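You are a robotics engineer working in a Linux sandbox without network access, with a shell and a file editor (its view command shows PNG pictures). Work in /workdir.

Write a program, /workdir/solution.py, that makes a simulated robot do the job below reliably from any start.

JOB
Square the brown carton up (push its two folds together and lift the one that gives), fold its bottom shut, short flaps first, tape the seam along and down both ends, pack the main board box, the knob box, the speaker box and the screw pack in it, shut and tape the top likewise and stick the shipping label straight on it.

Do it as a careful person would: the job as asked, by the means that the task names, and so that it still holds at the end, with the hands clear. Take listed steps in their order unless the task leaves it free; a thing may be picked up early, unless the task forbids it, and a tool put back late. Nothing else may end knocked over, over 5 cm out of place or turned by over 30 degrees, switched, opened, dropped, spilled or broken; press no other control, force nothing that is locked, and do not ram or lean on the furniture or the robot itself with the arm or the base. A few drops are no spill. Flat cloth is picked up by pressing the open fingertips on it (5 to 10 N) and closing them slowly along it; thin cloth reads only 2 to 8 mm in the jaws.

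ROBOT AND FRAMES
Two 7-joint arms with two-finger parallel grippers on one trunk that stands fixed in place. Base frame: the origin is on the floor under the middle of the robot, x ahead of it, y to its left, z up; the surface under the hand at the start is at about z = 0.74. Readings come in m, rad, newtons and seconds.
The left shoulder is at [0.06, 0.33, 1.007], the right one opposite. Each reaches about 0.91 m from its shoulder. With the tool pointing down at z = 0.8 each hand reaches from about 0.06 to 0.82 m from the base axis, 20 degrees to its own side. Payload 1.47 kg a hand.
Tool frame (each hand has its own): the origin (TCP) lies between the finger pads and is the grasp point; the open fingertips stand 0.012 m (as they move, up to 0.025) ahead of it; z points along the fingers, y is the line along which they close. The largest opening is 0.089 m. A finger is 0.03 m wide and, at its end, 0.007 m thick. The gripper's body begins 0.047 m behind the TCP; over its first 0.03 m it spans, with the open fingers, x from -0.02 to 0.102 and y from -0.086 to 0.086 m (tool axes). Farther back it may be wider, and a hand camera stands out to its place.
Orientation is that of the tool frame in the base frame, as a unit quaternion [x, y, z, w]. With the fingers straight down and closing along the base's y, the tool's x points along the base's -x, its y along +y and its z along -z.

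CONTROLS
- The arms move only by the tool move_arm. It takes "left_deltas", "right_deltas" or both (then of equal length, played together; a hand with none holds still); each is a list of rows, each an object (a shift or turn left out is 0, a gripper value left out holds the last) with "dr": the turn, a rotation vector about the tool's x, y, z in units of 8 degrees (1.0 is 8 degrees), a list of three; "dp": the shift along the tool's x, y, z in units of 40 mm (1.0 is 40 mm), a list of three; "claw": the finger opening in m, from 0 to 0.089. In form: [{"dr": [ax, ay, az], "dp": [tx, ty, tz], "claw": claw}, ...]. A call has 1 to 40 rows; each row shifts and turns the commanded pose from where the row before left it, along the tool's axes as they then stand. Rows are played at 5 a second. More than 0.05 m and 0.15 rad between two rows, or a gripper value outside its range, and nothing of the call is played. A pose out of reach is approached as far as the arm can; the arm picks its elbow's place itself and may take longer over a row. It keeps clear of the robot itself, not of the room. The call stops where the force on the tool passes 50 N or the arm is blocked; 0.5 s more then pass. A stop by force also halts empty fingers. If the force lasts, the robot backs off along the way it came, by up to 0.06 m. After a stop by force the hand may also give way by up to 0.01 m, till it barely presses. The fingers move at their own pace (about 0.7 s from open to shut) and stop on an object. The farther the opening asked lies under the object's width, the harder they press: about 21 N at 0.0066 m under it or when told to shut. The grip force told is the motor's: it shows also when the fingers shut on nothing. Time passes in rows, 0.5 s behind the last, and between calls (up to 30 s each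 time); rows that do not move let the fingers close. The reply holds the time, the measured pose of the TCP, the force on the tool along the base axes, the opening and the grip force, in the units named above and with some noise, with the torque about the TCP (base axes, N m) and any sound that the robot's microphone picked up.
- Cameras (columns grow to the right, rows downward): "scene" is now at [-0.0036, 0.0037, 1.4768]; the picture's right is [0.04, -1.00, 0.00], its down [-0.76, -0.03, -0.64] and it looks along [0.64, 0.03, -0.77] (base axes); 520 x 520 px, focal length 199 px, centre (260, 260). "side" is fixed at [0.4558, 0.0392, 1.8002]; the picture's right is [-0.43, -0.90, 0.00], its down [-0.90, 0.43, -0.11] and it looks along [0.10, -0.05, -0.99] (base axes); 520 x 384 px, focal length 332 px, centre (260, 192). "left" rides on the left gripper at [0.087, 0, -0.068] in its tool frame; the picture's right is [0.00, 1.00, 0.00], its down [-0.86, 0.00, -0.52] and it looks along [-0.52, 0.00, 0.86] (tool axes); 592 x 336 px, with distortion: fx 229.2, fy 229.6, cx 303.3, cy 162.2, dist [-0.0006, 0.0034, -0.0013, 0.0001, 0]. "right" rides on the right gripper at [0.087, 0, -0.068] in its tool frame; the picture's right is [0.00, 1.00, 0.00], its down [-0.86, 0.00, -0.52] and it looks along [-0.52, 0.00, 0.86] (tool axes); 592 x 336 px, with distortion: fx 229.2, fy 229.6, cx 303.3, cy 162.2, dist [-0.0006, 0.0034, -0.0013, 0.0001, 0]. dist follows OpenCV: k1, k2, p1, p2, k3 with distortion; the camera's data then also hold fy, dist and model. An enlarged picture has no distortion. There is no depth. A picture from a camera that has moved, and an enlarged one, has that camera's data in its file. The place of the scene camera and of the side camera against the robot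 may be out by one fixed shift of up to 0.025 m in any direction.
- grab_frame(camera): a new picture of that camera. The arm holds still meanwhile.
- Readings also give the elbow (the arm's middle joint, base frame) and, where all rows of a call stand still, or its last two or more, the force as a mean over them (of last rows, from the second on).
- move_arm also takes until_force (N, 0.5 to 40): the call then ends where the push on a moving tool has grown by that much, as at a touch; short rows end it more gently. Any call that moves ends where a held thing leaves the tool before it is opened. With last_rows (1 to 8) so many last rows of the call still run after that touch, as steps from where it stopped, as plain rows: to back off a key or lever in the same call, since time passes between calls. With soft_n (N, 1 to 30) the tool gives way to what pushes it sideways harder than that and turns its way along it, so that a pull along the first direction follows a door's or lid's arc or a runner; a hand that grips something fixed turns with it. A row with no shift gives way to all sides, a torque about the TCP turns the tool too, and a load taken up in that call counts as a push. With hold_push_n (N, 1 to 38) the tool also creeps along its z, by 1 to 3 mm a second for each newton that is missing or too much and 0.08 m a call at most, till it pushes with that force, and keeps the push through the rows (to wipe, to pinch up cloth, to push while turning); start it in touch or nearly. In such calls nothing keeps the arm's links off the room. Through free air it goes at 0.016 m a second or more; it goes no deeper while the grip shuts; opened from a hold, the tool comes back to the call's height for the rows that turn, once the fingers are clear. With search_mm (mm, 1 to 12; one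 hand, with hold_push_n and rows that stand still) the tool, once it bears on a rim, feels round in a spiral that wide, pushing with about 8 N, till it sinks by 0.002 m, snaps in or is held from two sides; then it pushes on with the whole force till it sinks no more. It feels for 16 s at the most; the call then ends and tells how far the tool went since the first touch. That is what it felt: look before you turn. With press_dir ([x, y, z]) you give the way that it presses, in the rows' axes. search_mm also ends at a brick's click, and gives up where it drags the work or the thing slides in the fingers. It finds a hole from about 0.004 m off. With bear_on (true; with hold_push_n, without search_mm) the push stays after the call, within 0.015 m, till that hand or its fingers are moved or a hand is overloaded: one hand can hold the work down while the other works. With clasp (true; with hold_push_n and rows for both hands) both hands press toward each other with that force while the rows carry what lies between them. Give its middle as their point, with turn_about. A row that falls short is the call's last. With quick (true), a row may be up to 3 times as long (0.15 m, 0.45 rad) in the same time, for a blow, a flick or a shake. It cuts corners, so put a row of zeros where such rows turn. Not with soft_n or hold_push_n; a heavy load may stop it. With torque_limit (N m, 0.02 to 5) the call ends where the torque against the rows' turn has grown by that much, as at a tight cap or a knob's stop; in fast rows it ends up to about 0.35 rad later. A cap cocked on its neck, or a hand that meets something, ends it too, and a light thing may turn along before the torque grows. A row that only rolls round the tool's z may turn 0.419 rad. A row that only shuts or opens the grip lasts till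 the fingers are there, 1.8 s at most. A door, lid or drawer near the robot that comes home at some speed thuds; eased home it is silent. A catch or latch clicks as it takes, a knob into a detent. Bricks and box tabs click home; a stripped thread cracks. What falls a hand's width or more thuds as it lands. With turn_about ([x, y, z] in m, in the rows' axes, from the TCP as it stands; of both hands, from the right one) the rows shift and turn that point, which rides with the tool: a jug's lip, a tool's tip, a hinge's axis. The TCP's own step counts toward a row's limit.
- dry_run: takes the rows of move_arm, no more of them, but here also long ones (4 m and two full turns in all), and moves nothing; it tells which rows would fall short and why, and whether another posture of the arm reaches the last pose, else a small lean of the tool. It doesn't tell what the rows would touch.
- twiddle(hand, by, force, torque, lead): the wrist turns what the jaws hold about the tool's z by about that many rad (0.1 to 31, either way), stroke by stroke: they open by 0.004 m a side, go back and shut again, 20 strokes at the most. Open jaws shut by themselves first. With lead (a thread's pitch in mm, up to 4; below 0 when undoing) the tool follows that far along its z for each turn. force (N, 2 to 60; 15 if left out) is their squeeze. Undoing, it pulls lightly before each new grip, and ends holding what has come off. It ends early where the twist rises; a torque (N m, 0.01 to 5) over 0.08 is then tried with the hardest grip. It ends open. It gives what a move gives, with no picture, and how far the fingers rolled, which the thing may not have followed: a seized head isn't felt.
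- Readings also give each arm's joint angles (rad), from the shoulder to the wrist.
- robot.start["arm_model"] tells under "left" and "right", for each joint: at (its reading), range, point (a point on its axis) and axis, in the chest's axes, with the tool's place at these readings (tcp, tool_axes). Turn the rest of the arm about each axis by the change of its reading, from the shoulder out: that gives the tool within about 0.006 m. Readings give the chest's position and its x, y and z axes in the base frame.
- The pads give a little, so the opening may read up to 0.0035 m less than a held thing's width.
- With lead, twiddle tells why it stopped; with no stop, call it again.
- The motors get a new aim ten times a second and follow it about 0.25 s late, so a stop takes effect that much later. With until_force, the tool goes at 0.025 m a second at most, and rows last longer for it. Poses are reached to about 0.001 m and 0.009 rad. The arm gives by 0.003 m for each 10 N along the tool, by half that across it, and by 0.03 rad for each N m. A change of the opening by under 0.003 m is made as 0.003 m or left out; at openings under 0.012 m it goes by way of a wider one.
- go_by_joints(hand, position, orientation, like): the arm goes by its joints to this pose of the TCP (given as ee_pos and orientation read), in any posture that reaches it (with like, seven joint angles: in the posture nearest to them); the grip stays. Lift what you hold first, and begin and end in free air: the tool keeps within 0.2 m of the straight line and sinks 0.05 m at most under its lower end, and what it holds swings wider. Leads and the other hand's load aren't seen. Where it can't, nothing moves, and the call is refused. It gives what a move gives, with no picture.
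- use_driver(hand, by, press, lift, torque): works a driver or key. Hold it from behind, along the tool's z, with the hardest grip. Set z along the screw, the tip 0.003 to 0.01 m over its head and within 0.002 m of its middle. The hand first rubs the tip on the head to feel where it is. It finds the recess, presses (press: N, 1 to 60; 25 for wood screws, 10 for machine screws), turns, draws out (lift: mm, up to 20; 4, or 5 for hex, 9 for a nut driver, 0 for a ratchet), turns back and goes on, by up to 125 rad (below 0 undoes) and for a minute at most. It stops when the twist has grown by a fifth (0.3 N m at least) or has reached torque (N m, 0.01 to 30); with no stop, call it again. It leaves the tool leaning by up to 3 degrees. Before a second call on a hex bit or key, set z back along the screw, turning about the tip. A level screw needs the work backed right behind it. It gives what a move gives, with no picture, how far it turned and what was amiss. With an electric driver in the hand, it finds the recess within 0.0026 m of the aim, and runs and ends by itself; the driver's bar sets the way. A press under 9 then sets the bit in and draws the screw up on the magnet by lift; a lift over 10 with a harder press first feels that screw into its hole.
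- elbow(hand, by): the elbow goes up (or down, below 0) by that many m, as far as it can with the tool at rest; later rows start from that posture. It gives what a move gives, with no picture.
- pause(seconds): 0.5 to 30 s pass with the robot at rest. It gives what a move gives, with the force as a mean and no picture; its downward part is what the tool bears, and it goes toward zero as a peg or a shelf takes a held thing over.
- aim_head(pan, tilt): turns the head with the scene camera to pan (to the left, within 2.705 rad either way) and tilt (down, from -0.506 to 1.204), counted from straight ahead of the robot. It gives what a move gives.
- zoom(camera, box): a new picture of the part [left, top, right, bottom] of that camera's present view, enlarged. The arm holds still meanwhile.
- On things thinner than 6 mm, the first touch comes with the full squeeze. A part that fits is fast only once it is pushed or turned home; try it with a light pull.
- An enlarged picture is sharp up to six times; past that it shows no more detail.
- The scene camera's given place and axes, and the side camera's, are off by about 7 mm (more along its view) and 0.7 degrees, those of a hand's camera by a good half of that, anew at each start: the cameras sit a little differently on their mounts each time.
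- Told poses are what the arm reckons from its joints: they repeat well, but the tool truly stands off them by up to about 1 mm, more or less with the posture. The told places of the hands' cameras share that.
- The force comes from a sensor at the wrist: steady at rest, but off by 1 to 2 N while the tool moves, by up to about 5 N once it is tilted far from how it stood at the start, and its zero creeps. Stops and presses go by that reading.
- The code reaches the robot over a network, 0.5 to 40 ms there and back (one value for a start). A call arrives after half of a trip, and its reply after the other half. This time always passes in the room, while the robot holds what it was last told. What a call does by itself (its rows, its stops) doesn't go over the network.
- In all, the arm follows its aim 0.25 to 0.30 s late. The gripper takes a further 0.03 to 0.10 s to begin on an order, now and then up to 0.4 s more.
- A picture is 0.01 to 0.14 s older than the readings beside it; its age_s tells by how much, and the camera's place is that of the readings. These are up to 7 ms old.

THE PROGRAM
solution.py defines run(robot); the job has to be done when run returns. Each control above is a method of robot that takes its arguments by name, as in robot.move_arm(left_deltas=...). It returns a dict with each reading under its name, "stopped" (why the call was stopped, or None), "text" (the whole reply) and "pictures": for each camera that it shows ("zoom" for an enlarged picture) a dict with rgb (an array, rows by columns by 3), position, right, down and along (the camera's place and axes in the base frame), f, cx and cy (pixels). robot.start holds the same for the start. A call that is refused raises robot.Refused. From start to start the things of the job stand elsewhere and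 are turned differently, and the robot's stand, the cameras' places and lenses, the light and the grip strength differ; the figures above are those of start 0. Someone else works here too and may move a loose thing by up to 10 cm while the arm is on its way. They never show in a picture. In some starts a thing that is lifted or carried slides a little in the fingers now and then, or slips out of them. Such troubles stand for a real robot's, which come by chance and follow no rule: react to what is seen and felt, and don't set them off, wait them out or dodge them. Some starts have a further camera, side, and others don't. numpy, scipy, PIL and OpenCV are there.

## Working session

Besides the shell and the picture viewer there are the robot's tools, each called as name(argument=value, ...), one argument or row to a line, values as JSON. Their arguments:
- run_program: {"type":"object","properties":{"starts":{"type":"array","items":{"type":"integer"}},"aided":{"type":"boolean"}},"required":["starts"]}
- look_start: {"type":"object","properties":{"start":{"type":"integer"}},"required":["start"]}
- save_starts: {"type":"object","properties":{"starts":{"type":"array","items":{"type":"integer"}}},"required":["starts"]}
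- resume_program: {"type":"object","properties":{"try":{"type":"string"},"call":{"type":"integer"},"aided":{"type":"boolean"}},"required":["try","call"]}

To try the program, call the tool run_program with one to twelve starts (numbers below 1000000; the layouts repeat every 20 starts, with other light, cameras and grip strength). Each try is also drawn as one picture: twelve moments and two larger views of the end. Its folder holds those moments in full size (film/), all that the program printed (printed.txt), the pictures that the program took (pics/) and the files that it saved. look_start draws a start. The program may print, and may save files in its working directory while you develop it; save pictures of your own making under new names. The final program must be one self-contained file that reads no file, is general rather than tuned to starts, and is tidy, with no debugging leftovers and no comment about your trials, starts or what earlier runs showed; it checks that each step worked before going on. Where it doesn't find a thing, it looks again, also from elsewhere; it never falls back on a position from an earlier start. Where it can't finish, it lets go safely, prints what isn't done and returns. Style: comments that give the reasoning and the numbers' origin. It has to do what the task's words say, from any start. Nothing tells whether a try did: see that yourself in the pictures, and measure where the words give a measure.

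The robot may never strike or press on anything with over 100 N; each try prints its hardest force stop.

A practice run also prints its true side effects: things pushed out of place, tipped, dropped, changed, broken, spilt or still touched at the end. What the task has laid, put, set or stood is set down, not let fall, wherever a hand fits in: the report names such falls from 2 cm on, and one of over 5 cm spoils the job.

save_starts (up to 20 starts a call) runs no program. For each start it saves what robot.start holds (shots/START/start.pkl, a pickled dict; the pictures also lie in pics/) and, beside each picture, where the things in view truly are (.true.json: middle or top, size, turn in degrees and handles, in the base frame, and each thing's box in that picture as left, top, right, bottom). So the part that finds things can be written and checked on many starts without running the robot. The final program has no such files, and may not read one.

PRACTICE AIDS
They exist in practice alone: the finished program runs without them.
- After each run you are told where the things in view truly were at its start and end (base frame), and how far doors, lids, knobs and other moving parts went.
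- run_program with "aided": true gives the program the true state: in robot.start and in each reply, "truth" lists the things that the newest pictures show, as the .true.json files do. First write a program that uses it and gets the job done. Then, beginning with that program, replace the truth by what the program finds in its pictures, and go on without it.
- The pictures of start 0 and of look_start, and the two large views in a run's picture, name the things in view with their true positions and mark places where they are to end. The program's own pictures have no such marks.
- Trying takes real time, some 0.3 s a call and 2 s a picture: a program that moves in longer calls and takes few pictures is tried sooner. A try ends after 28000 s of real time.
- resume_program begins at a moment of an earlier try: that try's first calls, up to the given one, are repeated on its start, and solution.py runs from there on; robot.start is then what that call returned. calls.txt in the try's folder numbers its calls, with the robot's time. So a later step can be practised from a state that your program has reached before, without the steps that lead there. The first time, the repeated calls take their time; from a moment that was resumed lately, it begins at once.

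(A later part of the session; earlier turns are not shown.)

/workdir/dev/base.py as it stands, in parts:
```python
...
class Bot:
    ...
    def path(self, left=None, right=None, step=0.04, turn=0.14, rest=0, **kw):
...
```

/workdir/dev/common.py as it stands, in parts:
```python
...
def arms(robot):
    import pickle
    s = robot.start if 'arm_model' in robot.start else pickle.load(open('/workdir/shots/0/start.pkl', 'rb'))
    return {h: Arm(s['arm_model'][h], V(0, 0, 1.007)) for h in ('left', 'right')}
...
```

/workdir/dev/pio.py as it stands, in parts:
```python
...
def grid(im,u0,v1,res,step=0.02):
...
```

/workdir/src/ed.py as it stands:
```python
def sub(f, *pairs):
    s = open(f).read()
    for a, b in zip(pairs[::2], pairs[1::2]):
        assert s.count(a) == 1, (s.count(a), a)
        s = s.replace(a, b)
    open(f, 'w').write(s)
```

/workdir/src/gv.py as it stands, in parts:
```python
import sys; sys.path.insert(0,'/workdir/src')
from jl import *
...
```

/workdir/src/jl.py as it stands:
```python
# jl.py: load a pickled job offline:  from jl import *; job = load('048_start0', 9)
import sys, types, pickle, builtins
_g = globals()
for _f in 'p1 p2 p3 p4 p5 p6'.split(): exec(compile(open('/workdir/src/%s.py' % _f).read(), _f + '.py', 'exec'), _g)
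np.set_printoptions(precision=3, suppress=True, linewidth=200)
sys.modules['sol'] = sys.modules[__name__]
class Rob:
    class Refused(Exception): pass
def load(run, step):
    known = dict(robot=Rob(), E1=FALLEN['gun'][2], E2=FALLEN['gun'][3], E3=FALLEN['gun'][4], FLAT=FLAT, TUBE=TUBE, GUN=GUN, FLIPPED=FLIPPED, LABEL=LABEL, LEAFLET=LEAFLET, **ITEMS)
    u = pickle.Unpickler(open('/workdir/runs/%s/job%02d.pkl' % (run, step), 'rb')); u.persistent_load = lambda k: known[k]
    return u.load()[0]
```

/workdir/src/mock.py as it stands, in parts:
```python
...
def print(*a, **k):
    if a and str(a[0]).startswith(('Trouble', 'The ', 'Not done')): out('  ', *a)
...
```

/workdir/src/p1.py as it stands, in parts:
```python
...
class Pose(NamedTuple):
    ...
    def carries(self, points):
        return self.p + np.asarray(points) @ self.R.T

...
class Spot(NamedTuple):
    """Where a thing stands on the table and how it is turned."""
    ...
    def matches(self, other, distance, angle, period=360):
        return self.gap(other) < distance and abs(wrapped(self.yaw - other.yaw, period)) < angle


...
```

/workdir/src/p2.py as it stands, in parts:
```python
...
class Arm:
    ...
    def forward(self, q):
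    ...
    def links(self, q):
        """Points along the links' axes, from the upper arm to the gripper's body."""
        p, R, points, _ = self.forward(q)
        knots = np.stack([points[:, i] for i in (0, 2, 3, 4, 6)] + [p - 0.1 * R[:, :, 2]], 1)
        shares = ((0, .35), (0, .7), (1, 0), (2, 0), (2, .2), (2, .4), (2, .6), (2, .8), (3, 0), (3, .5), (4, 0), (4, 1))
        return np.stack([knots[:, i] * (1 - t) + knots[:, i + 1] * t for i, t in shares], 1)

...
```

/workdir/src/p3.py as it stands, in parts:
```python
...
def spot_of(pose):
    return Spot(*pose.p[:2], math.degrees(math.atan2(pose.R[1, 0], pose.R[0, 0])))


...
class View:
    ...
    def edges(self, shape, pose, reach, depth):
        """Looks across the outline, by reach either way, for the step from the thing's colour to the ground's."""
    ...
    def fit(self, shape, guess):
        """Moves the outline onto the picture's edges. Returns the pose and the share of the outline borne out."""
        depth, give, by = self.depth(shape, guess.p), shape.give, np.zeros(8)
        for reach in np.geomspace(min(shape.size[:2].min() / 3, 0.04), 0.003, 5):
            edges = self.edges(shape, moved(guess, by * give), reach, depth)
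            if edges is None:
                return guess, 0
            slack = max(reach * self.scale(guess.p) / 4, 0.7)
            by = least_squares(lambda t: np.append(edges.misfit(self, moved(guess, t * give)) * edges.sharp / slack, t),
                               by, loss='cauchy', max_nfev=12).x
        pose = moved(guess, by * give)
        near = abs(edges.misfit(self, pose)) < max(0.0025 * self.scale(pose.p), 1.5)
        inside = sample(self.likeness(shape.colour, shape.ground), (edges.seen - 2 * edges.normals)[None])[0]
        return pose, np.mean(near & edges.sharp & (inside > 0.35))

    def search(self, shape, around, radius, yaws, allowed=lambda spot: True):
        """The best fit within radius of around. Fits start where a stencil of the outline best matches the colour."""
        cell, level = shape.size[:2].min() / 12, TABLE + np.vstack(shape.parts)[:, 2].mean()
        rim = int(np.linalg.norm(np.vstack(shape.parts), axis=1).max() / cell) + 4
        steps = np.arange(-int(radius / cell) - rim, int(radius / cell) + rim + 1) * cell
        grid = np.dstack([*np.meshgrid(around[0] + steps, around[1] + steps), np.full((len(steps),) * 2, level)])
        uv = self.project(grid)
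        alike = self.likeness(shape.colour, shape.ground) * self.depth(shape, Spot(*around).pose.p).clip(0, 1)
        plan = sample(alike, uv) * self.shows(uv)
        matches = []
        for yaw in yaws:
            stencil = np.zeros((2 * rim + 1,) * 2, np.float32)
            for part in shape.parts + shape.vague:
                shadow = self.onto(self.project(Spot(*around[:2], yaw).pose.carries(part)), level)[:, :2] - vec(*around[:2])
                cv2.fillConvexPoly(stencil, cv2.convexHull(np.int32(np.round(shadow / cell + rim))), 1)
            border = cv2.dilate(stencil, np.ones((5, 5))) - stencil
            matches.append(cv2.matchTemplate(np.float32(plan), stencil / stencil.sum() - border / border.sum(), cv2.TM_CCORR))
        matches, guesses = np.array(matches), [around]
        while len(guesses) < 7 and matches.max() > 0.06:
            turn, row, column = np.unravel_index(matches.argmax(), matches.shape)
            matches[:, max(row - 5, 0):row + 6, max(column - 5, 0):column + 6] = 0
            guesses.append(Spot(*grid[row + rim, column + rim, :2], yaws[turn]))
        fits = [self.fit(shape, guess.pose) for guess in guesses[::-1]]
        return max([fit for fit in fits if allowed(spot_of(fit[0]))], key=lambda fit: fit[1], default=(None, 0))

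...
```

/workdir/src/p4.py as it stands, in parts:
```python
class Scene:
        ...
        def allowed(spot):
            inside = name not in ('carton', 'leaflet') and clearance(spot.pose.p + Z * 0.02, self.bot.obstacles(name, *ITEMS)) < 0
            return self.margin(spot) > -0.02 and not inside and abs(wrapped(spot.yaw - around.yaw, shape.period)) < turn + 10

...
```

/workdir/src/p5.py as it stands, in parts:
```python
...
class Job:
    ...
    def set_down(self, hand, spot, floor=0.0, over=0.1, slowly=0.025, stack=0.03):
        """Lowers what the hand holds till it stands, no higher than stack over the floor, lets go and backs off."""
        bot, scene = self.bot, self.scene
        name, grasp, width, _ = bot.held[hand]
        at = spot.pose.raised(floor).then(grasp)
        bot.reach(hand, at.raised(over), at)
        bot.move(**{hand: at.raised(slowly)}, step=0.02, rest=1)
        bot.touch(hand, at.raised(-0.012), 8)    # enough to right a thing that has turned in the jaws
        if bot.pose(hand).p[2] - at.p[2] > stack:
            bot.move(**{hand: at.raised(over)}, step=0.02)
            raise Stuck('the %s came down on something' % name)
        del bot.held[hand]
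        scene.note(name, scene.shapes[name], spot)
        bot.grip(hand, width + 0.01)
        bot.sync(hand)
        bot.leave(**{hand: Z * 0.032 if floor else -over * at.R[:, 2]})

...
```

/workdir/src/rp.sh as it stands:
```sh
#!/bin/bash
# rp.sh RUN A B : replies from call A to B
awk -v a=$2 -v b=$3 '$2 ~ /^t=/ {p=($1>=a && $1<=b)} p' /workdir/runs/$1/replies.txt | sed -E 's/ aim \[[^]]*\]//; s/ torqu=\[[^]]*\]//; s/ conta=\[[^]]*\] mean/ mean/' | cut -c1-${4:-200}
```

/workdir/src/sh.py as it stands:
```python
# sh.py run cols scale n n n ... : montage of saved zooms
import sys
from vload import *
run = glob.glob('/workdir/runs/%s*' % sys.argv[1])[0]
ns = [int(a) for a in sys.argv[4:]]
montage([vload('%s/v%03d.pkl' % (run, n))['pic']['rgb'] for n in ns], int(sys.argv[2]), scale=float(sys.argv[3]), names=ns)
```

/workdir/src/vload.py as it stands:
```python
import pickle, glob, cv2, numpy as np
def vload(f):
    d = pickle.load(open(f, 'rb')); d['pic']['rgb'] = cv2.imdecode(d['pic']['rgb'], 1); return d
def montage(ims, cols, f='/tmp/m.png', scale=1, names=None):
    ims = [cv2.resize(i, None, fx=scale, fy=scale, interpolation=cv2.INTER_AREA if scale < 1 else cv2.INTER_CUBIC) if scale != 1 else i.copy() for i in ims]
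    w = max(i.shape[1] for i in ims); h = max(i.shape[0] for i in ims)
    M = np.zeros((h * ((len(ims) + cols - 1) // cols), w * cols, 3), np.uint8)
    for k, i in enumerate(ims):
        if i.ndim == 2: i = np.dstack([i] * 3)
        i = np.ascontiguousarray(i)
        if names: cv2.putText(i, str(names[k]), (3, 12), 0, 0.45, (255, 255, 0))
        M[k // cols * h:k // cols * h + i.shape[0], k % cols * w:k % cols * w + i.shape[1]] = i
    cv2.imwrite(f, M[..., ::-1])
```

```bash
cd /workdir/src; pkill -f mock.py; grep -h "^in hand" ../runs/061_*/log.txt ../runs/05[89]*/log.txt | cut -c1-110 | sort | awk 'NR%4==0' | head -12; cat > /tmp/e4.py <<'EOF'
import sys; sys.path.insert(0, '/workdir/src')
from ed import sub
sub('/workdir/src/p5.py', "name, grasp, width, _ = bot.held[hand]", "name, grasp, width, *_ = bot.held[hand]")
sub('/workdir/src/p3.py',
"        return pose, np.mean(near & edges.sharp & (inside > 0.35))\n",
"        return pose, np.mean(near & edges.sharp & (inside > 0.35)) * (abs(by[6]) < 5)    # so skew, it fits from any side\n",
'''        """The best fit within radius of around. Fits start where a stencil of the outline best matches the colour."""
''', '''        """The best fit within radius of around. Unless the thing is plainly there, fits start where a stencil of the
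        outline best matches the colour."""
        fits = [self.fit(shape, around.pose)]
        if fits[0][1] > 0.92 and spot_of(fits[0][0]).matches(around, 0.02, 10) and allowed(spot_of(fits[0][0])):
            return fits[0]
''',
'''        matches, guesses = np.array(matches), [around]
        while len(guesses) < 7 and matches.max() > 0.06:''', '''        matches = np.array(matches)
        while len(fits) < 7 and matches.max() > 0.06:''',
'''            guesses.append(Spot(*grid[row + rim, column + rim, :2], yaws[turn]))
        fits = [self.fit(shape, guess.pose) for guess in guesses[::-1]]
''', '''            fits.append(self.fit(shape, Spot(*grid[row + rim, column + rim, :2], yaws[turn]).pose))
''')
EOF
python3 /tmp/e4.py; (OMP_NUM_THREADS=1 python3 mock.py 15 0 1 2 3 4 5 6 7 8 > /tmp/ma.txt 2>&1 &) ; (OMP_NUM_THREADS=1 python3 mock.py 9 10 11 12 13 14 16 17 18 19 > /tmp/mb.txt 2>&1 &); cd ../runs;  grep -v "REFUSED\|held\|joints" 061_start38/log.txt | cut -c1-220 | sed -n '/^#12/,$p' | head -50; grep "look.* \(knob\|speaker\|main\|screw\)" 061_start38/log.txt | head -14
```

```text
in hand (array([ 0.6,  1.3, -0.2]), array([ 1.1, -0. , -1.1])) 0.751412429378531 0.002066427236932158
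in hand (array([ 1.1, -0.2,  3. ]), array([-0.6,  0.4, -1.9])) 0.6449704142011834 0.005106487543099725
in hand (array([ 1.4, -0.2,  1.3]), array([ 0.3, -0.2, -0.4])) 0.7544910179640718 0.0022895840545730547
in hand (array([ 1.7, -0.6,  2.9]), array([ 0.1,  0. , -0.5])) 0.8294117647058824 0.003506234191915682
in hand (array([ 2.2, -1.2,  2.7]), array([ 0.1,  0.8, -0.5])) 0.7945945945945946 0.0033549043791120284
in hand (array([ 2.3, -2.1,  2.4]), array([0.3, 0.8, 0.2])) 0.7988826815642458 0.003356307117427335
in hand (array([ 2.9, -2.3,  2.2]), array([-0.1,  1. , -0.8])) 0.7572254335260116 0.005088986762922554
in hand (array([ 4.8, -0.5, -2.9]), array([ 0.5, -7. , -1.1])) 0.8534031413612565 0.014262926471663516
in hand (array([-0. , -1.2,  1.8]), array([ 0.2,  0.8, -1.2])) 0.6944444444444444 0.004330387488708258
in hand (array([0.2, 0.6, 0.8]), array([0.3, 0.5, 0.4])) 0.7976878612716763 0.0018813741722563313
in hand (array([1.4, 0.3, 2.3]), array([ 0.1, -0.4, -0.4])) 0.7828571428571428 0.0034481153970907803
in hand (array([1.9, 0.1, 3.2]), array([-0.1,  0.8, -1.9])) 0.7048192771084337 0.004831415723804848
#12 pack the knob box: call 288 t=609 cpu=82
  look 290 carton scene [ 0.472 -0.137 89.886] 0.98 err 1.2 1.2 -0.1 ([0.38, -0.138, 0.79], 90.0, 90) ftf=-0.1 ltf=-0.0 lw=89.5
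  look 291 knob box scene [0.471 0.097 2.781] 1.00 err 1.2 2.0 -0.2 
  look 296 knob box left [0.47  0.097 2.664] 1.00 err 0.0 1.6 -0.3 
TROUBLE call 298 the fingers met something at the knob box run/<lambda>/pack/take/lift/expect
  look 306 carton scene [ 0.472 -0.137 89.881] 0.98 err 1.2 1.1 -0.1 ([0.38, -0.138, 0.79], 90.0, 90) ftf=-0.1 ltf=-0.0 lw=89.5
  look 307 knob box scene [0.471 0.097 2.955] 1.00 err 1.3 2.3 -0.0 
  look 312 knob box left [0.47  0.097 2.675] 1.00 err 0.1 1.5 -0.3 
TROUBLE call 314 the fingers met something at the knob box run/<lambda>/pack/take/lift/expect
  look 322 carton scene [ 0.472 -0.137 89.87 ] 0.98 err 1.2 1.0 -0.1 ([0.38, -0.138, 0.79], 90.0, 90) ftf=-0.1 ltf=-0.0 lw=89.5
  look 323 knob box scene [0.471 0.097 2.887] 1.00 err 1.2 2.2 -0.1 
  look 328 knob box left [0.47  0.096 2.664] 1.00 err -0.1 1.4 -0.3 
TROUBLE call 330 the fingers met something at the knob box run/<lambda>/pack/take/lift/expect
GAVE UP
END call 337 t=682 cpu=91 ([0.38, -0.138, 0.79], 90.0, 90) ftf=-0.1 ltf=-0.0 lw=89.5
  look 32 main board box scene [ 0.52  -0.018 62.707] 1.00 err 1.3 1.4 -0.3 
  look 32 main board box scene [ 0.52  -0.018 62.707] 1.00 err 1.3 1.4 -0.3 
  look 34 knob box scene [0.471 0.097 2.715] 1.00 err 1.4 1.9 -0.3 
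  look 34 knob box scene [0.471 0.097 2.715] 1.00 err 1.4 1.9 -0.3 
  look 36 speaker box scene [  0.457   0.165 -17.32 ] 1.00 err 1.6 2.0 0.7 
  look 36 speaker box scene [  0.457   0.165 -17.32 ] 1.00 err 1.6 2.0 0.7 
  look 38 screw pack scene [  0.542   0.167 -21.803] 1.00 err 3.4 2.3 4.2 
  look 38 screw pack scene [  0.542   0.167 -21.803] 1.00 err 3.4 2.3 4.2 
  look 40 main board box scene [ 0.52  -0.018 62.707] 1.00 err 1.5 1.3 -0.3 
  look 45 main board box left [ 0.519 -0.018 62.769] 0.97 err 0.2 1.4 -0.2 
  look 56 knob box scene [0.471 0.097 2.798] 1.00 err 1.3 2.0 -0.2 
  look 58 speaker box scene [  0.457   0.165 -17.448] 1.00 err 1.6 2.0 0.6 
  look 58 speaker box scene [  0.457   0.165 -17.448] 1.00 err 1.6 2.0 0.6 
  look 60 screw pack scene [  0.542   0.167 -46.992] 1.00 err 3.5 2.1 -6.0 
```

```bash
cd /workdir/src; ./rp.sh 061_start38 293 300 260; python3 sh.py 061_start38 2 0.9 296 312; grep -A1 "^298 " ../runs/061_start38/replies.txt | cut -c1-400
```

```text
293 t=619.6 <lambda>/pack/take/grip {} 
    left ee_po=[0.472, 0.0985, 0.8964] mean =[0.04, -0.21, 0.32] gripp=0.0887 joint=[-0.799, 0.497, 1.435, 2.11, -0.581, 1.044, 0.99] g=0.2
294 t=621.0 <lambda>/pack/take/move {} 
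    left ee_po=[0.4714, 0.0969, 0.8169] conta=[0.0, -0.3, 0.5] gripp=0.0887 joint=[-0.62, 0.595, 1.196, 2.173, -0.747, 0.874, 1.091] g=0.1
295 t=622.1 take/look/look/view_of/view {'seconds': 0.5} 
    left ee_po=[0.4714, 0.0964, 0.817] mean =[0.16, -0.34, 0.41] gripp=0.0887 joint=[-0.618, 0.595, 1.194, 2.173, -0.747, 0.873, 1.093] g=0.0
    right ee_po=[0.3608, -0.4805, 1.098] mean =[-0.07, 0.0, -0.11] gripp=0.04 joint=[0.264, -0.574, -0.52, 2.107, -0.267, 1.545, -0.176] g=0.0
297 t=623.7 pack/take/lift/move {} 
    left ee_po=[0.47, 0.097, 0.812] mean =[0.05, -0.25, 0.4] gripp=0.0557 joint=[-0.609, 0.599, 1.18, 2.18, -0.757, 0.862, 1.098] g=0.0
298 t=626.3 take/lift/touch {'until_force': 6} stopped in row 10 (left hand): the force on the tool changed by as much as was asked; the commanded pose now lies on the row's line, as far along as the tool got
    left ee_po=[0.4707, 0.0967, 0.7837] conta=[-0.3, -0.4, 2.0] gripp=0.0557 joint=[-0.534, 0.639, 1.084, 2.18, -0.819, 0.81, 1.136] g=0.0
299 t=627.7 <module>/run/let_go/grip {} 
    left ee_po=[0.4703, 0.0968, 0.7835] mean =[0.09, -0.42, 0.73] gripp=0.0635 joint=[-0.536, 0.639, 1.084, 2.182, -0.819, 0.81, 1.136] g=0.1
300 t=628.7 let_go/give_way/leave/move {} 
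    left ee_po=[0.4702, 0.0978, 0.8135] conta=[0.1, -0.2, 0.6] gripp=0.0635 joint=[-0.602, 0.579, 1.169, 2.182, -0.733, 0.857, 1.084] g=0.0
298 t=626.3 take/lift/touch {'until_force': 6} stopped in row 10 (left hand): the force on the tool changed by as much as was asked; the commanded pose now lies on the row's line, as far along as the tool got
    left aim [0.47, 0.0966, 0.767] ee_po=[0.4707, 0.0967, 0.7837] conta=[-0.3, -0.4, 2.0] torqu=[0.11, 0.03, -0.01] gripp=0.0557 joint=[-0.534, 0.639, 1.084, 2.18, -0.819, 0.81, 1.136] g=0.0
```

View /tmp/m.png

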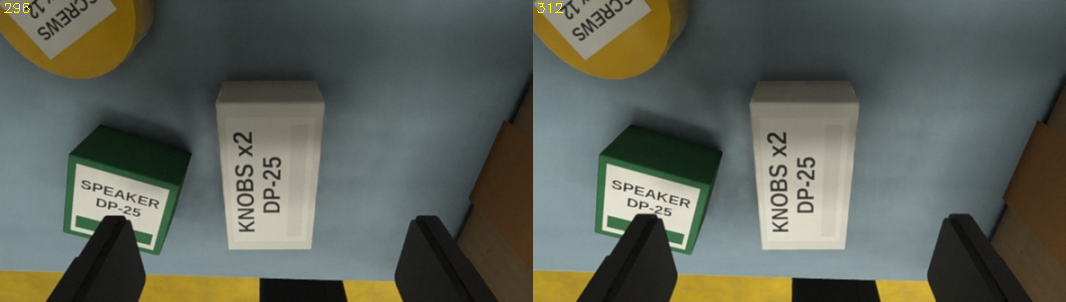

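```bash
cd /workdir/src; cat /tmp/ma.txt /tmp/mb.txt | grep -v "hand-hand\|The carton is"; cd ../runs; grep -v "REFUSED\|held\|joints" 061_start3/log.txt | cut -c1-200 | sed -n '/^#8/,$p' | head -120
```

```text
== layout 15
   aside main board box [0.3  0.11 1.  ] -> [ 0.42  0.28 90.  ]
== layout 9
#8 tape the bottom: call 155 t=312 cpu=47
  look 157 gun scene [ 0.511 -0.552 23.806] 0.98 err -4.6 -1.5 -0.2 
  look 158 carton scene [  0.497  -0.17  179.239] 0.93 err 1.1 -1.3 -0.8 ([0.496, -0.26, 0.879], 0.0, 90) bbf=53.0 btf=1.2 bw=91.5 fbf=51.9 lbf=88.7 ltf=-0.0 lw=88.5 rbf=88.7 rtf=-0.0
seam -0.00472414449264047
  look 164 carton scene [  0.496  -0.171 179.147] 0.71 err 0.0 -0.6 -0.9 ([0.496, -0.261, 0.879], 0.0, 90) bbf=90.3 btf=0.7 bw=91.5 fbf=90.3 ftf=1.6 lbf=90.0 ltf=-0.0 lw=88.5
  look 169 gun right [ 0.515 -0.552 23.758] 0.78 err -1.1 -1.1 -0.2 
in hand (array([ 2.2, -1.8,  2.4]), array([-0. ,  0.1, -0.8])) 0.764367816091954 0.004679923447615488
   roll [-0.133 -0.062  9.   ] 0.1
   roll [-0.1302 -0.062   9.    ] -0.1
   roll [-0.1275 -0.062   9.    ] 2.2
   roll [-0.1253 -0.062   9.    ] 3.5
   roll [-0.1241 -0.062   9.    ] 3.9
   roll [-0.1232 -0.0475  9.    ] 4.1
   roll [-0.1225 -0.033   9.    ] 4.4
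   roll [-0.122  -0.0185  9.    ] 4.0
   roll [-0.1212 -0.004   9.    ] 4.3
   roll [-0.105   0.0105  9.    ] 8.5
   roll [-0.075  0.011  4.5  ] 8.6
   roll [-0.04    0.0114  0.    ] 8.3
   roll [ 0.      0.0108 14.    ] 3.2
   roll [ 0.      0.0097 14.    ] 6.1
   roll [ 0.04    0.0084 28.    ] 6.7
   roll [ 0.08    0.0073 43.    ] 5.2
   roll [ 0.108   0.0053 55.    ] 5.0
   roll [ 0.13 -0.01 57.  ] -0.0
   roll [ 0.1284 -0.01   57.    ] 2.4
   roll [ 0.1273 -0.01   57.    ] 3.4
   roll [ 0.1265 -0.01   57.    ] 3.7
   roll [ 0.126  -0.0235 57.    ] 4.0
   roll [ 0.1255 -0.037  57.    ] 4.5
   roll [ 0.1253 -0.0505 57.    ] 4.6
   roll [ 0.1251 -0.064  57.    ] 4.7
   !! call 212 move_arm ['heard: snap']
TROUBLE call 213 the gun slipped out of the fingers run/tape/run_gun/move/play/call/call
  look 224 carton scene [  0.496  -0.171 179.269] 0.86 err -0.8 -0.3 -0.7 ([0.497, -0.263, 0.879], 0.0, 90) bbf=90.2 fbf=90.2 ftf=1.4 lbf=90.0 ltf=-0.0 lw=88.4 rbf=90.0
  look 225 gun scene NONE 0.00  
  look 227 gun scene [ 0.695 -0.32   6.498] 0.00  
  look 227 gun scene [ 0.695 -0.32   6.498] 0.00  
  look 231 gun right [  0.771  -0.315 102.685] 0.57 err -0.4 -1.6 -0.3 
drag [  0.771  -0.315 102.685] [  0.702  -0.275 102.685] 0.0 Pose(p=array([-0.125 ,  0.0034,  0.0384]), R=array([[ 1.    ,  0.    ,  0.    ],
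       [-0.    , -0.9397, -0.342 ],
       [ 0.    ,  0.342 , -0.9397]]))
  look 241 gun scene [  0.652  -0.279 123.673] 0.60  
  look 245 gun right [ 0.705 -0.275 99.982] 0.47 err 0.1 -1.6 -0.0 
  look 251 gun right [ 0.704 -0.274 99.93 ] 0.90 err -0.7 -1.0 -0.1 
in hand (array([ 0.6,  1.3, -0.2]), array([ 1.1, -0. , -1.1])) 0.751412429378531 0.002066427236932158
  look 264 gun scene [ 0.509 -0.554 23.429] 0.97 err -4.2 -1.5 -0.6 
  look 265 carton scene [  0.489  -0.169 177.602] 0.95 err 0.7 -0.5 -0.4 ([0.486, -0.26, 0.879], -2.0, 90) bbf=90.2 fbf=90.2 ftf=1.3 lbf=90.0 ltf=-0.0 lw=88.4 rbf=90.0
seam -0.0038241444926404577
  look 271 carton scene [  0.488  -0.17  177.635] 0.72 err 0.4 0.3 -0.4 ([0.486, -0.262, 0.879], -2.0, 90) bbf=90.2 btf=-1.6 bw=91.6 fbf=90.2 ftf=2.7 lbf=90.0 ltf=-0.0 lw=88.4
  look 276 gun right [ 0.512 -0.554 23.351] 0.76 err -0.8 -1.1 -0.6 
in hand (array([ 2. , -1.9,  2.4]), array([ 0. ,  0.8, -1. ])) 0.7630057803468208 0.004739212562445018
   roll [-0.133 -0.062  9.   ] -0.2
   roll [-0.1302 -0.062   9.    ] -0.2
   roll [-0.1275 -0.062   9.    ] 1.4
   roll [-0.1247 -0.062   9.    ] 3.1
   roll [-0.1232 -0.062   9.    ] 3.7
   roll [-0.1222 -0.0475  9.    ] 3.9
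   roll [-0.1213 -0.033   9.    ] 4.1
   roll [-0.1206 -0.0185  9.    ] 4.5
   roll [-0.1202 -0.004   9.    ] 4.4
   roll [-0.105   0.0105  9.    ] 9.3
   roll [-0.075   0.0112  4.5   ] 8.4
   roll [-0.04    0.0116  0.    ] 7.9
   roll [ 0.      0.0109 14.    ] 2.9
   roll [ 0.      0.0098 14.    ] 2.9
   roll [ 0.      0.0086 14.    ] 6.4
   roll [ 0.04    0.0074 28.    ] 7.1
   roll [ 0.08    0.0064 43.    ] 5.0
   roll [ 0.108   0.0044 55.    ] 4.9
   !! call 311 move_arm ["right hand out of reach, approached as far as the arm can: row 11 (row 11: the arm would meet the robot's body; short by 0.004 m a"]
TROUBLE call 311 a move ended early: right hand out of reach, approached as far as the arm can: row 11 (row 11: the arm would meet the robot's body; short by 0.004 m and 0.0 rad) run/tape/run_gun/move
  look 326 carton scene [  0.487  -0.165 177.434] 0.94 err 0.3 -0.5 -0.6 ([0.485, -0.256, 0.879], -2.0, 90) bbf=90.2 fbf=90.2 ftf=0.9 lbf=90.0 ltf=-0.0 lw=88.4 rbf=90.0
  look 327 gun scene [ 0.51  -0.554 22.733] 0.91 err -4.3 -1.1 -0.3 
  look 331 gun right [ 0.514 -0.553 22.802] 0.48 err -0.5 -0.2 -0.2 
  look 333 carton scene [  0.487  -0.166 177.303] 0.95 err 0.4 -1.5 -0.7 ([0.485, -0.256, 0.879], -2.0, 90) bbf=90.2 fbf=90.2 ftf=0.9 lbf=90.0 ltf=-0.0 lw=88.4 rbf=90.0
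seam -0.0037241444926404688
  look 339 carton scene [  0.487  -0.167 177.442] 0.70 err 0.4 0.4 -0.6 ([0.485, -0.258, 0.879], -2.0, 90) bbf=90.2 btf=-0.7 bw=91.6 fbf=90.2 ftf=2.4 lbf=90.0 ltf=-0.0 lw=88.4
  look 344 gun right [ 0.514 -0.553 22.71 ] 0.74 err -1.0 -0.8 -0.3 
in hand (array([ 2.9, -2.3,  2.2]), array([-0.1,  1. , -0.8])) 0.7572254335260116 0.005088986762922554
   roll [-0.133 -0.062  9.   ] -0.3
   roll [-0.1302 -0.062   9.    ] -0.1
   roll [-0.1275 -0.062   9.    ] 0.7
   roll [-0.1247 -0.062   9.    ] 2.8
   roll [-0.123 -0.062  9.   ] 3.3
   roll [-0.1217 -0.062   9.    ] 4.1
   roll [-0.121  -0.0475  9.    ] 4.2
   roll [-0.1204 -0.033   9.    ] 4.4
   roll [-0.12   -0.0185  9.    ] 4.7
   roll [-0.1197 -0.004   9.    ] 4.4
   roll [-0.105   0.0105  9.    ] 3.4
   roll [-0.105   0.0094  9.    ] 4.2
   roll [-0.105   0.0085  9.    ] 5.3
   roll [-0.075  0.008  4.5  ] 8.0
   roll [-0.04    0.0083  0.    ] 9.0
   roll [ 0.      0.0079 14.    ] 0.2
   roll [ 0.      0.0068 14.    ] 0.1
   roll [ 0.      0.0056 14.    ] 0.1
   roll [ 0.      0.0045 14.    ] 0.1
   roll [ 0.      0.0033 14.    ] 0.3
TROUBLE call 395 the roller does not bear on the carton as it should run/tape/run_gun/bear/expect
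GAVE UP
END call 409 t=816 cpu=133 ([0.29, -0.243, 0.879], 2.0, 90) bbf=90.2 fbf=90.3 ftf=1.3 lbf=90.0 lw=88.4
```

```bash
cd /workdir/src; grep -A1 "^311 " ../runs/061_start3/replies.txt | cut -c1-420; cat > /tmp/t9.py <<'EOF'
import sys, re, glob; sys.path.insert(0,'/workdir/src')
from jl import *
job = load('061_start3', 8); bot = job.bot; arm = bot.arms['right']
def measure(q):
    p, R, pts, ax = arm.forward(q); l = arm.links(q)[0]
    tool = Pose(p[0], R[0]); axis = tool.carries([(0, 0, -z) for z in np.arange(0.05, 0.26, 0.02)])
    sh = np.array([0.06, -0.33, 1.007]); up = np.linspace(pts[0, 0], pts[0, 2], 10)
    d = np.linalg.norm(axis[:, None] - up, axis=2)
    return 'tcp', p[0], 'wrist', pts[0, 6], pts[0, 4], 'elbow', pts[0, 2], 'axis-upper %.3f' % d.min(), np.unravel_index(d.argmin(), d.shape), 'handle %.3f' % np.linalg.norm(tool.carries((-0.115, 0, 0.01)) - up, axis=1).min()
for d in sorted(glob.glob('/workdir/runs/061_*')) + sorted(glob.glob('/workdir/runs/048_*')):
    best = []
    L = open(d + '/replies.txt').read().split('\n')
    for i, l in enumerate(L):
        if 'run_gun' in l and L[i + 1].strip().startswith('right'):
            m = re.search(r'ee_po=(\[.*?\]).*joint=(\[.*?\])', L[i + 1]); p, q = eval(m[1]), np.array([eval(m[2])])
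            if p[1] > -0.3: best.append((p[0], l.split()[0], q))
    if best:
        best.sort(key=lambda b: b[0])
        for b in best[:2 if d.endswith('061_start3') else 1]: print(d[-11:], b[1], *[x for x in measure(b[2]) if not isinstance(x, tuple)])
EOF
OMP_NUM_THREADS=1 python3 /tmp/t9.py; cat /tmp/ma.txt /tmp/mb.txt | grep -v "hand-hand\|The carton is"
```

```text
311 t=648.5 run/tape/run_gun/move {} 
    right aim [0.2186, -0.1676, 1.048] ee_po=[0.218, -0.1674, 1.0553] conta=[-0.2, -1.0, -4.0] torqu=[0.05, 0.33, -0.04] gripp=0.0218 joint=[-0.841, -0.953, 0.093, 3.081, 1.169, 2.229, -0.145] g=27.7
061_start21 186 tcp [ 0.258 -0.171  1.053] wrist [ 0.256 -0.321  1.053] [ 0.2   -0.417  1.105] elbow [-0.108 -0.245  1.232] axis-upper 0.202 handle 0.214
061_start22 487 tcp [ 0.227 -0.174  0.962] wrist [ 0.227 -0.324  0.961] [ 0.197 -0.421  1.031] elbow [-0.029 -0.261  1.278] axis-upper 0.173 handle 0.178
061_start25 204 tcp [ 0.232 -0.211  1.05 ] wrist [ 0.231 -0.36   1.048] [ 0.174 -0.457  1.099] elbow [-0.115 -0.258  1.23 ] axis-upper 0.176 handle 0.171
061_start26 218 tcp [ 0.228 -0.176  1.054] wrist [ 0.226 -0.325  1.054] [ 0.164 -0.422  1.1  ] elbow [-0.151 -0.25   1.194] axis-upper 0.173 handle 0.202
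/061_start3 311 tcp [ 0.218 -0.167  1.055] wrist [ 0.213 -0.317  1.054] [ 0.152 -0.412  1.104] elbow [-0.099 -0.152  1.177] axis-upper 0.159 handle 0.168
/061_start3 203 tcp [ 0.225 -0.177  1.051] wrist [ 0.224 -0.327  1.05 ] [ 0.162 -0.423  1.095] elbow [-0.153 -0.255  1.194] axis-upper 0.169 handle 0.199
061_start30 257 tcp [ 0.222 -0.174  1.052] wrist [ 0.222 -0.324  1.051] [ 0.167 -0.421  1.103] elbow [-0.104 -0.188  1.204] axis-upper 0.168 handle 0.174
061_start31 217 tcp [ 0.226 -0.214  1.05 ] wrist [ 0.224 -0.363  1.049] [ 0.168 -0.46   1.1  ] elbow [-0.115 -0.249  1.228] axis-upper 0.170 handle 0.164
061_start36 218 tcp [ 0.226 -0.173  1.053] wrist [ 0.225 -0.322  1.052] [ 0.164 -0.419  1.098] elbow [-0.144 -0.239  1.196] axis-upper 0.171 handle 0.200
061_start38 201 tcp [ 0.23  -0.173  1.053] wrist [ 0.228 -0.323  1.052] [ 0.171 -0.419  1.103] elbow [-0.118 -0.209  1.206] axis-upper 0.174 handle 0.189
/061_start7 539 tcp [ 0.254 -0.208  0.963] wrist [ 0.253 -0.358  0.962] [ 0.225 -0.455  1.033] elbow [ 0.016 -0.278  1.292] axis-upper 0.198 handle 0.163
/061_start9 456 tcp [ 0.232 -0.208  0.965] wrist [ 0.23  -0.358  0.963] [ 0.198 -0.455  1.031] elbow [-0.027 -0.296  1.285] axis-upper 0.176 handle 0.154
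/048_start0 202 tcp [ 0.258 -0.177  1.051] wrist [ 0.257 -0.327  1.051] [ 0.201 -0.423  1.103] elbow [-0.11  -0.261  1.235] axis-upper 0.202 handle 0.212
048_start17 476 tcp [ 0.229 -0.171  0.965] wrist [ 0.226 -0.321  0.964] [ 0.194 -0.417  1.034] elbow [-0.03  -0.243  1.272] axis-upper 0.171 handle 0.182
048_start19 207 tcp [ 0.226 -0.176  1.053] wrist [ 0.226 -0.326  1.053] [ 0.168 -0.423  1.101] elbow [-0.134 -0.232  1.203] axis-upper 0.172 handle 0.194
/048_start3 480 tcp [ 0.226 -0.172  0.966] wrist [ 0.224 -0.322  0.965] [ 0.148 -0.418  0.949] elbow [-0.217 -0.405  0.95 ] axis-upper 0.170 handle 0.184
/048_start4 187 tcp [ 0.255 -0.175  1.052] wrist [ 0.253 -0.325  1.05 ] [ 0.192 -0.422  1.097] elbow [-0.142 -0.307  1.218] axis-upper 0.198 handle 0.220
== layout 15
   aside main board box [0.3  0.11 1.  ] -> [ 0.42  0.28 90.  ]
== layout 9
   strain right -2.722 tape:710/run_gun:749
   sim 1033 s, 482 calls, 21 jumps, 0 spins, cpu 78
== layout 10
```

```bash
cd /workdir/src; grep -A1 -E "^(3[78][0-9]|39[0-9]) " ../runs/061_start3/replies.txt | grep -v "^--" | sed -E 's/joint=\[[^]]*\]//; s/aim \[[^]]*\]//; s/; the commanded.*//' | cut -c1-200 | sed -n '13,70p'; grep "held 3[3-9]\|held 40" ../runs/061_start3/log.txt | tail -12
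```

```text
376 t=754.1 tape/run_gun/bear/move {} 
    right  ee_po=[0.6166, -0.1829, 1.0797] conta=[4.6, -1.5, -4.7] mean =[4.45, -1.33, -4.61] torqu=[0.0, -0.73, -0.16] gripp=0.0218  g=27.8
377 t=755.9 tape/run_gun/bear/move {} 
    right  ee_po=[0.6167, -0.1835, 1.0938] conta=[4.7, -1.3, -4.6] mean =[4.7, -1.36, -4.65] torqu=[0.0, -0.71, -0.11] gripp=0.0218  g=28.1
378 t=757.7 tape/run_gun/bear/move {} 
    right  ee_po=[0.6169, -0.1834, 1.1082] conta=[4.5, -1.5, -4.5] mean =[4.43, -1.31, -4.48] torqu=[0.0, -0.68, -0.12] gripp=0.0218  g=27.7
379 t=759.2 run/tape/run_gun/move {} 
    right  ee_po=[0.6128, -0.1826, 1.1245] conta=[3.6, -1.5, -1.2] torqu=[0.03, -0.49, -0.03] gripp=0.0218  g=28.0
380 t=761.0 tape/run_gun/bear/move {} 
    right  ee_po=[0.602, -0.1814, 1.1251] conta=[6.4, -1.2, -0.8] mean =[6.39, -1.18, -0.83] torqu=[0.08, -1.04, -0.06] gripp=0.0233  g=28.6
381 t=762.4 tape/run_gun/bear/move {} 
    right  ee_po=[0.6019, -0.1813, 1.1249] conta=[6.3, -1.3, 0.2] mean =[6.34, -1.34, 0.03] torqu=[0.03, -1.04, -0.07] gripp=0.0233  g=28.0
382 t=763.7 tape/run_gun/bear/move {} 
    right  ee_po=[0.6018, -0.1821, 1.1245] conta=[6.4, -1.2, 1.3] mean =[6.45, -1.08, 1.13] torqu=[0.1, -1.06, -0.04] gripp=0.0233  g=27.8
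383 t=765.7 tape/run_gun/bear/move {} 
    right  ee_po=[0.5869, -0.1813, 1.1247] conta=[6.8, -1.3, 3.8] mean =[6.65, -1.24, 3.82] torqu=[0.07, -1.29, -0.05] gripp=0.0281  g=28.5
384 t=767.9 tape/run_gun/bear/move {} 
    right  ee_po=[0.5666, -0.1799, 1.1232] conta=[7.8, -0.9, 4.9] mean =[7.67, -0.97, 4.81] torqu=[0.04, -1.63, -0.04] gripp=0.034  g=27.7
385 t=768.7 tape/run_gun/leave/move {} stopped in row 1 (left hand): the held thing left the tool
    left  ee_po=[0.4091, -0.1617, 0.9627] conta=[-0.2, -0.6, -0.8] torqu=[0.08, -0.1, 0.03] gripp=0.0699  g=0.0
386 t=769.4 tape/run_gun/leave/move {} 
    left  ee_po=[0.4081, -0.1652, 0.9739] conta=[-0.5, -0.6, -0.7] torqu=[0.08, -0.14, 0.02] gripp=0.0699  g=0.1
387 t=771.2 run/tape/run_gun/grip {} 
    left  ee_po=[0.4085, -0.1653, 0.9735] conta=[-0.3, -0.9, -0.8] mean =[-0.31, -0.77, -0.71] torqu=[0.12, -0.1, 0.03] gripp=0.0  g=21.1
388 t=773.5 run/tape/run_gun/move {} 
    left  ee_po=[0.4606, -0.0892, 0.9676] conta=[-0.3, -0.7, -0.7] torqu=[0.07, -0.02, -0.01] gripp=0.0  g=21.5
389 t=775.7 run/tape/run_gun/move {} 
    left  ee_po=[0.4619, -0.0895, 0.9515] conta=[-0.4, -0.9, -0.4] torqu=[0.11, -0.03, 0.0] gripp=0.0  g=21.5
390 t=777.9 run/tape/run_gun/press {'hold_push_n': 18, 'bear_on': True} 
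    left  ee_po=[0.4616, -0.0888, 0.9041] conta=[-0.2, -0.8, -0.8] mean =[0.0, -0.95, -0.53] torqu=[0.07, -0.01, -0.01] gripp=0.0  g=21.9
391 t=782.6 tape/run_gun/bear/move {} 
    right  ee_po=[0.4798, -0.1752, 1.1202] conta=[-0.1, -1.1, -4.0] mean =[-0.12, -0.9, -4.06] torqu=[0.05, 0.2, -0.03] gripp=0.0218  g=27.2
392 t=784.0 tape/run_gun/bear/move {} 
    right  ee_po=[0.4796, -0.1754, 1.1194] conta=[0.1, -1.0, -4.1] mean =[-0.02, -0.96, -4.15] torqu=[0.06, 0.2, -0.01] gripp=0.0218  g=28.1
393 t=785.4 tape/run_gun/bear/move {} 
    right  ee_po=[0.4799, -0.1754, 1.119] conta=[0.0, -0.9, -4.0] mean =[-0.04, -0.84, -4.09] torqu=[0.05, 0.2, -0.02] gripp=0.0218  g=27.9
394 t=786.7 tape/run_gun/bear/move {} 
    right  ee_po=[0.4798, -0.1754, 1.117] conta=[-0.1, -0.9, -4.0] mean =[-0.08, -0.88, -4.11] torqu=[0.06, 0.2, -0.03] gripp=0.0218  g=27.6
395 t=788.1 tape/run_gun/bear/move {} 
    right  ee_po=[0.4796, -0.1757, 1.116] conta=[-0.2, -1.1, -4.0] mean =[-0.15, -1.05, -3.95] torqu=[0.04, 0.2, -0.04] gripp=0.0218  g=27.1
396 t=789.4 <module>/run/let_go/grip {} 
    left  ee_po=[0.4616, -0.0892, 0.8893] conta=[-0.2, -0.9, -0.5] mean =[-0.3, -0.94, -0.49] torqu=[0.1, -0.01, -0.01] gripp=0.0081  g=0.0
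397 t=790.4 let_go/give_way/leave/move {} 
    left  ee_po=[0.4622, -0.0715, 0.9138] conta=[-0.5, -1.1, -0.4] torqu=[0.13, -0.05, 0.01] gripp=0.0081  g=0.0
398 t=792.0 let_go/give_way/leave/move {} 
    left  ee_po=[0.4627, -0.0708, 1.0398] conta=[-0.3, -0.8, -0.8] torqu=[0.08, -0.02, 0.0] gripp=0.0081  g=0.1
399 t=795.5 run/let_go/park/reach/transit {'hand': 'left'} 
    left  ee_po=[0.3598, 0.4805, 1.1001] conta=[-0.2, -0.9, -0.2] torqu=[0.15, -0.05, 0.0] gripp=0.0081  g=0.1
    held 393 gun [14.2 16.8 28.2] tilt 92 90 yaw 7
    held 394 gun [14.2 16.9 28.1] tilt 92 90 yaw 7
    held 395 gun [14.3 17.1 27.8] tilt 92 90 yaw 7
    held 396 gun [14.3 17.1 27.8] tilt 92 90 yaw 7
    held 397 gun [14.3 17.1 27.8] tilt 92 90 yaw 7
    held 398 gun [14.3 17.  27.9] tilt 92 90 yaw 7
    held 399 gun [14.3 17.2 28.2] tilt 92 90 yaw 7
    held 400 gun [14.3 17.1 27.8] tilt 92 90 yaw 7
    held 401 gun [13.6 17.2 28.4] tilt 92 90 yaw 8
    held 402 gun [15.  17.3 28.2] tilt 2 0 yaw 0
    held 403 gun [14.6 17.4 27.8] tilt 2 0 yaw -0
    held 404 gun [14.6 17.5 28.7] tilt 0 1 yaw 0
```

```bash
cd /workdir/runs; awk '/^[0-9]+ t=/{n=$1} /heard/{print n, $0}' 061_start3/replies.txt | cut -c1-40 | awk '$1>160' | tr -s ' ' | tr '\n' ';' | cut -c1-2500; echo; grep -A1 -E "^(29[0-9]) " 061_start3/replies.txt | grep right | sed -E 's/joint=\[[^]]*\]//; s/aim \[[^]]*\]//; s/conta=\[[^]]*\]//' | cut -c1-150; cd ../src; python3 sh.py 061_start3 3 0.8 224 326 333;  cat /tmp/ma.txt /tmp/mb.txt | grep -v "hand-hand\|The carton is"
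```

```text
185 heard: rip;187 heard: rip;188 heard: rip;190 heard: rip;191 heard: rip;198 heard: rip, rip;200 heard: rip, rip;201 heard: rip, rip;202 heard: rip, rip;207 heard: rip;208 heard: rip;210 heard: rip;212 heard: snap;292 heard: rip;294 heard: rip;295 heard: rip;297 heard: rip;298 heard: rip;305 heard: rip, rip;308 heard: rip, rip;309 heard: rip, rip;310 heard: rip, rip;317 heard: snap;376 heard: rip;377 heard: rip;378 heard: rip;379 heard: rip;385 heard: snap;

    right  ee_po=[0.6198, -0.1848, 1.0503]  mean =[3.83, -0.84, -3.94] torqu=[0.07, -0.54, -0.11] gripp=0.0218  g=28.1
    right  ee_po=[0.6191, -0.1852, 1.0641]  mean =[3.98, -1.2, -4.49] torqu=[0.01, -0.56, -0.1] gripp=0.0218  g=27.9
    right  ee_po=[0.6183, -0.1848, 1.0793]  mean =[4.19, -1.27, -4.35] torqu=[0.01, -0.6, -0.09] gripp=0.0218  g=27.5
    right  ee_po=[0.6173, -0.1847, 1.0931]  mean =[4.6, -1.14, -4.42] torqu=[0.01, -0.69, -0.1] gripp=0.0218  g=27.7
    right  ee_po=[0.6169, -0.1848, 1.1075]  mean =[4.53, -1.39, -4.53] torqu=[-0.01, -0.68, -0.11] gripp=0.0218  g=27.9
    right  ee_po=[0.6128, -0.184, 1.123]  torqu=[0.12, -0.36, -0.07] gripp=0.0218  g=27.7
    right  ee_po=[0.6, -0.1827, 1.1265]  mean =[1.03, -0.97, 5.29] torqu=[0.12, -0.03, -0.04] gripp=0.0218  g=28.1
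    right  ee_po=[0.5844, -0.1815, 1.1259]  mean =[0.82, -0.99, 4.47] torqu=[0.12, 0.13, -0.02] gripp=0.0218  g=27.8
    right  ee_po=[0.5639, -0.1807, 1.1235]  mean =[0.53, -0.89, 3.91] torqu=[0.14, 0.28, -0.03] gripp=0.0218  g=28.2
== layout 15
   aside main board box [0.3  0.11 1.  ] -> [ 0.42  0.28 90.  ]
   strain right -2.827 tape:710/run_gun:749
   sim 1069 s, 497 calls, 27 jumps, 0 spins, cpu 94
== layout 0
   aside screw pack [ 0.81 -0.06 62.  ] -> [  0.56   0.16 180.  ]
== layout 9
   strain right -2.722 tape:710/run_gun:749
   sim 1033 s, 482 calls, 21 jumps, 0 spins, cpu 78
== layout 10
   aside main board box [  0.42   0.09 107.  ] -> [0.44 0.12 0.  ]Traceback (most recent call last):
  File "/workdir/src/sh.py", line 6, in <module>
    montage([vload('%s/v%03d.pkl' % (run, n))['pic']['rgb'] for n in ns], int(sys.argv[2]), scale=float(sys.argv[3]), names=ns)
             ~~~~~^^^^^^^^^^^^^^^^^^^^^^^^^^^
  File "/workdir/src/vload.py", line 3, in vload
    d = pickle.load(open(f, 'rb')); d['pic']['rgb'] = cv2.imdecode(d['pic']['rgb'], 1); return d
                    ~~~~^^^^^^^^^
FileNotFoundError: [Errno 2] No such file or directory: '/workdir/runs/061_start31/v224.pkl'
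```

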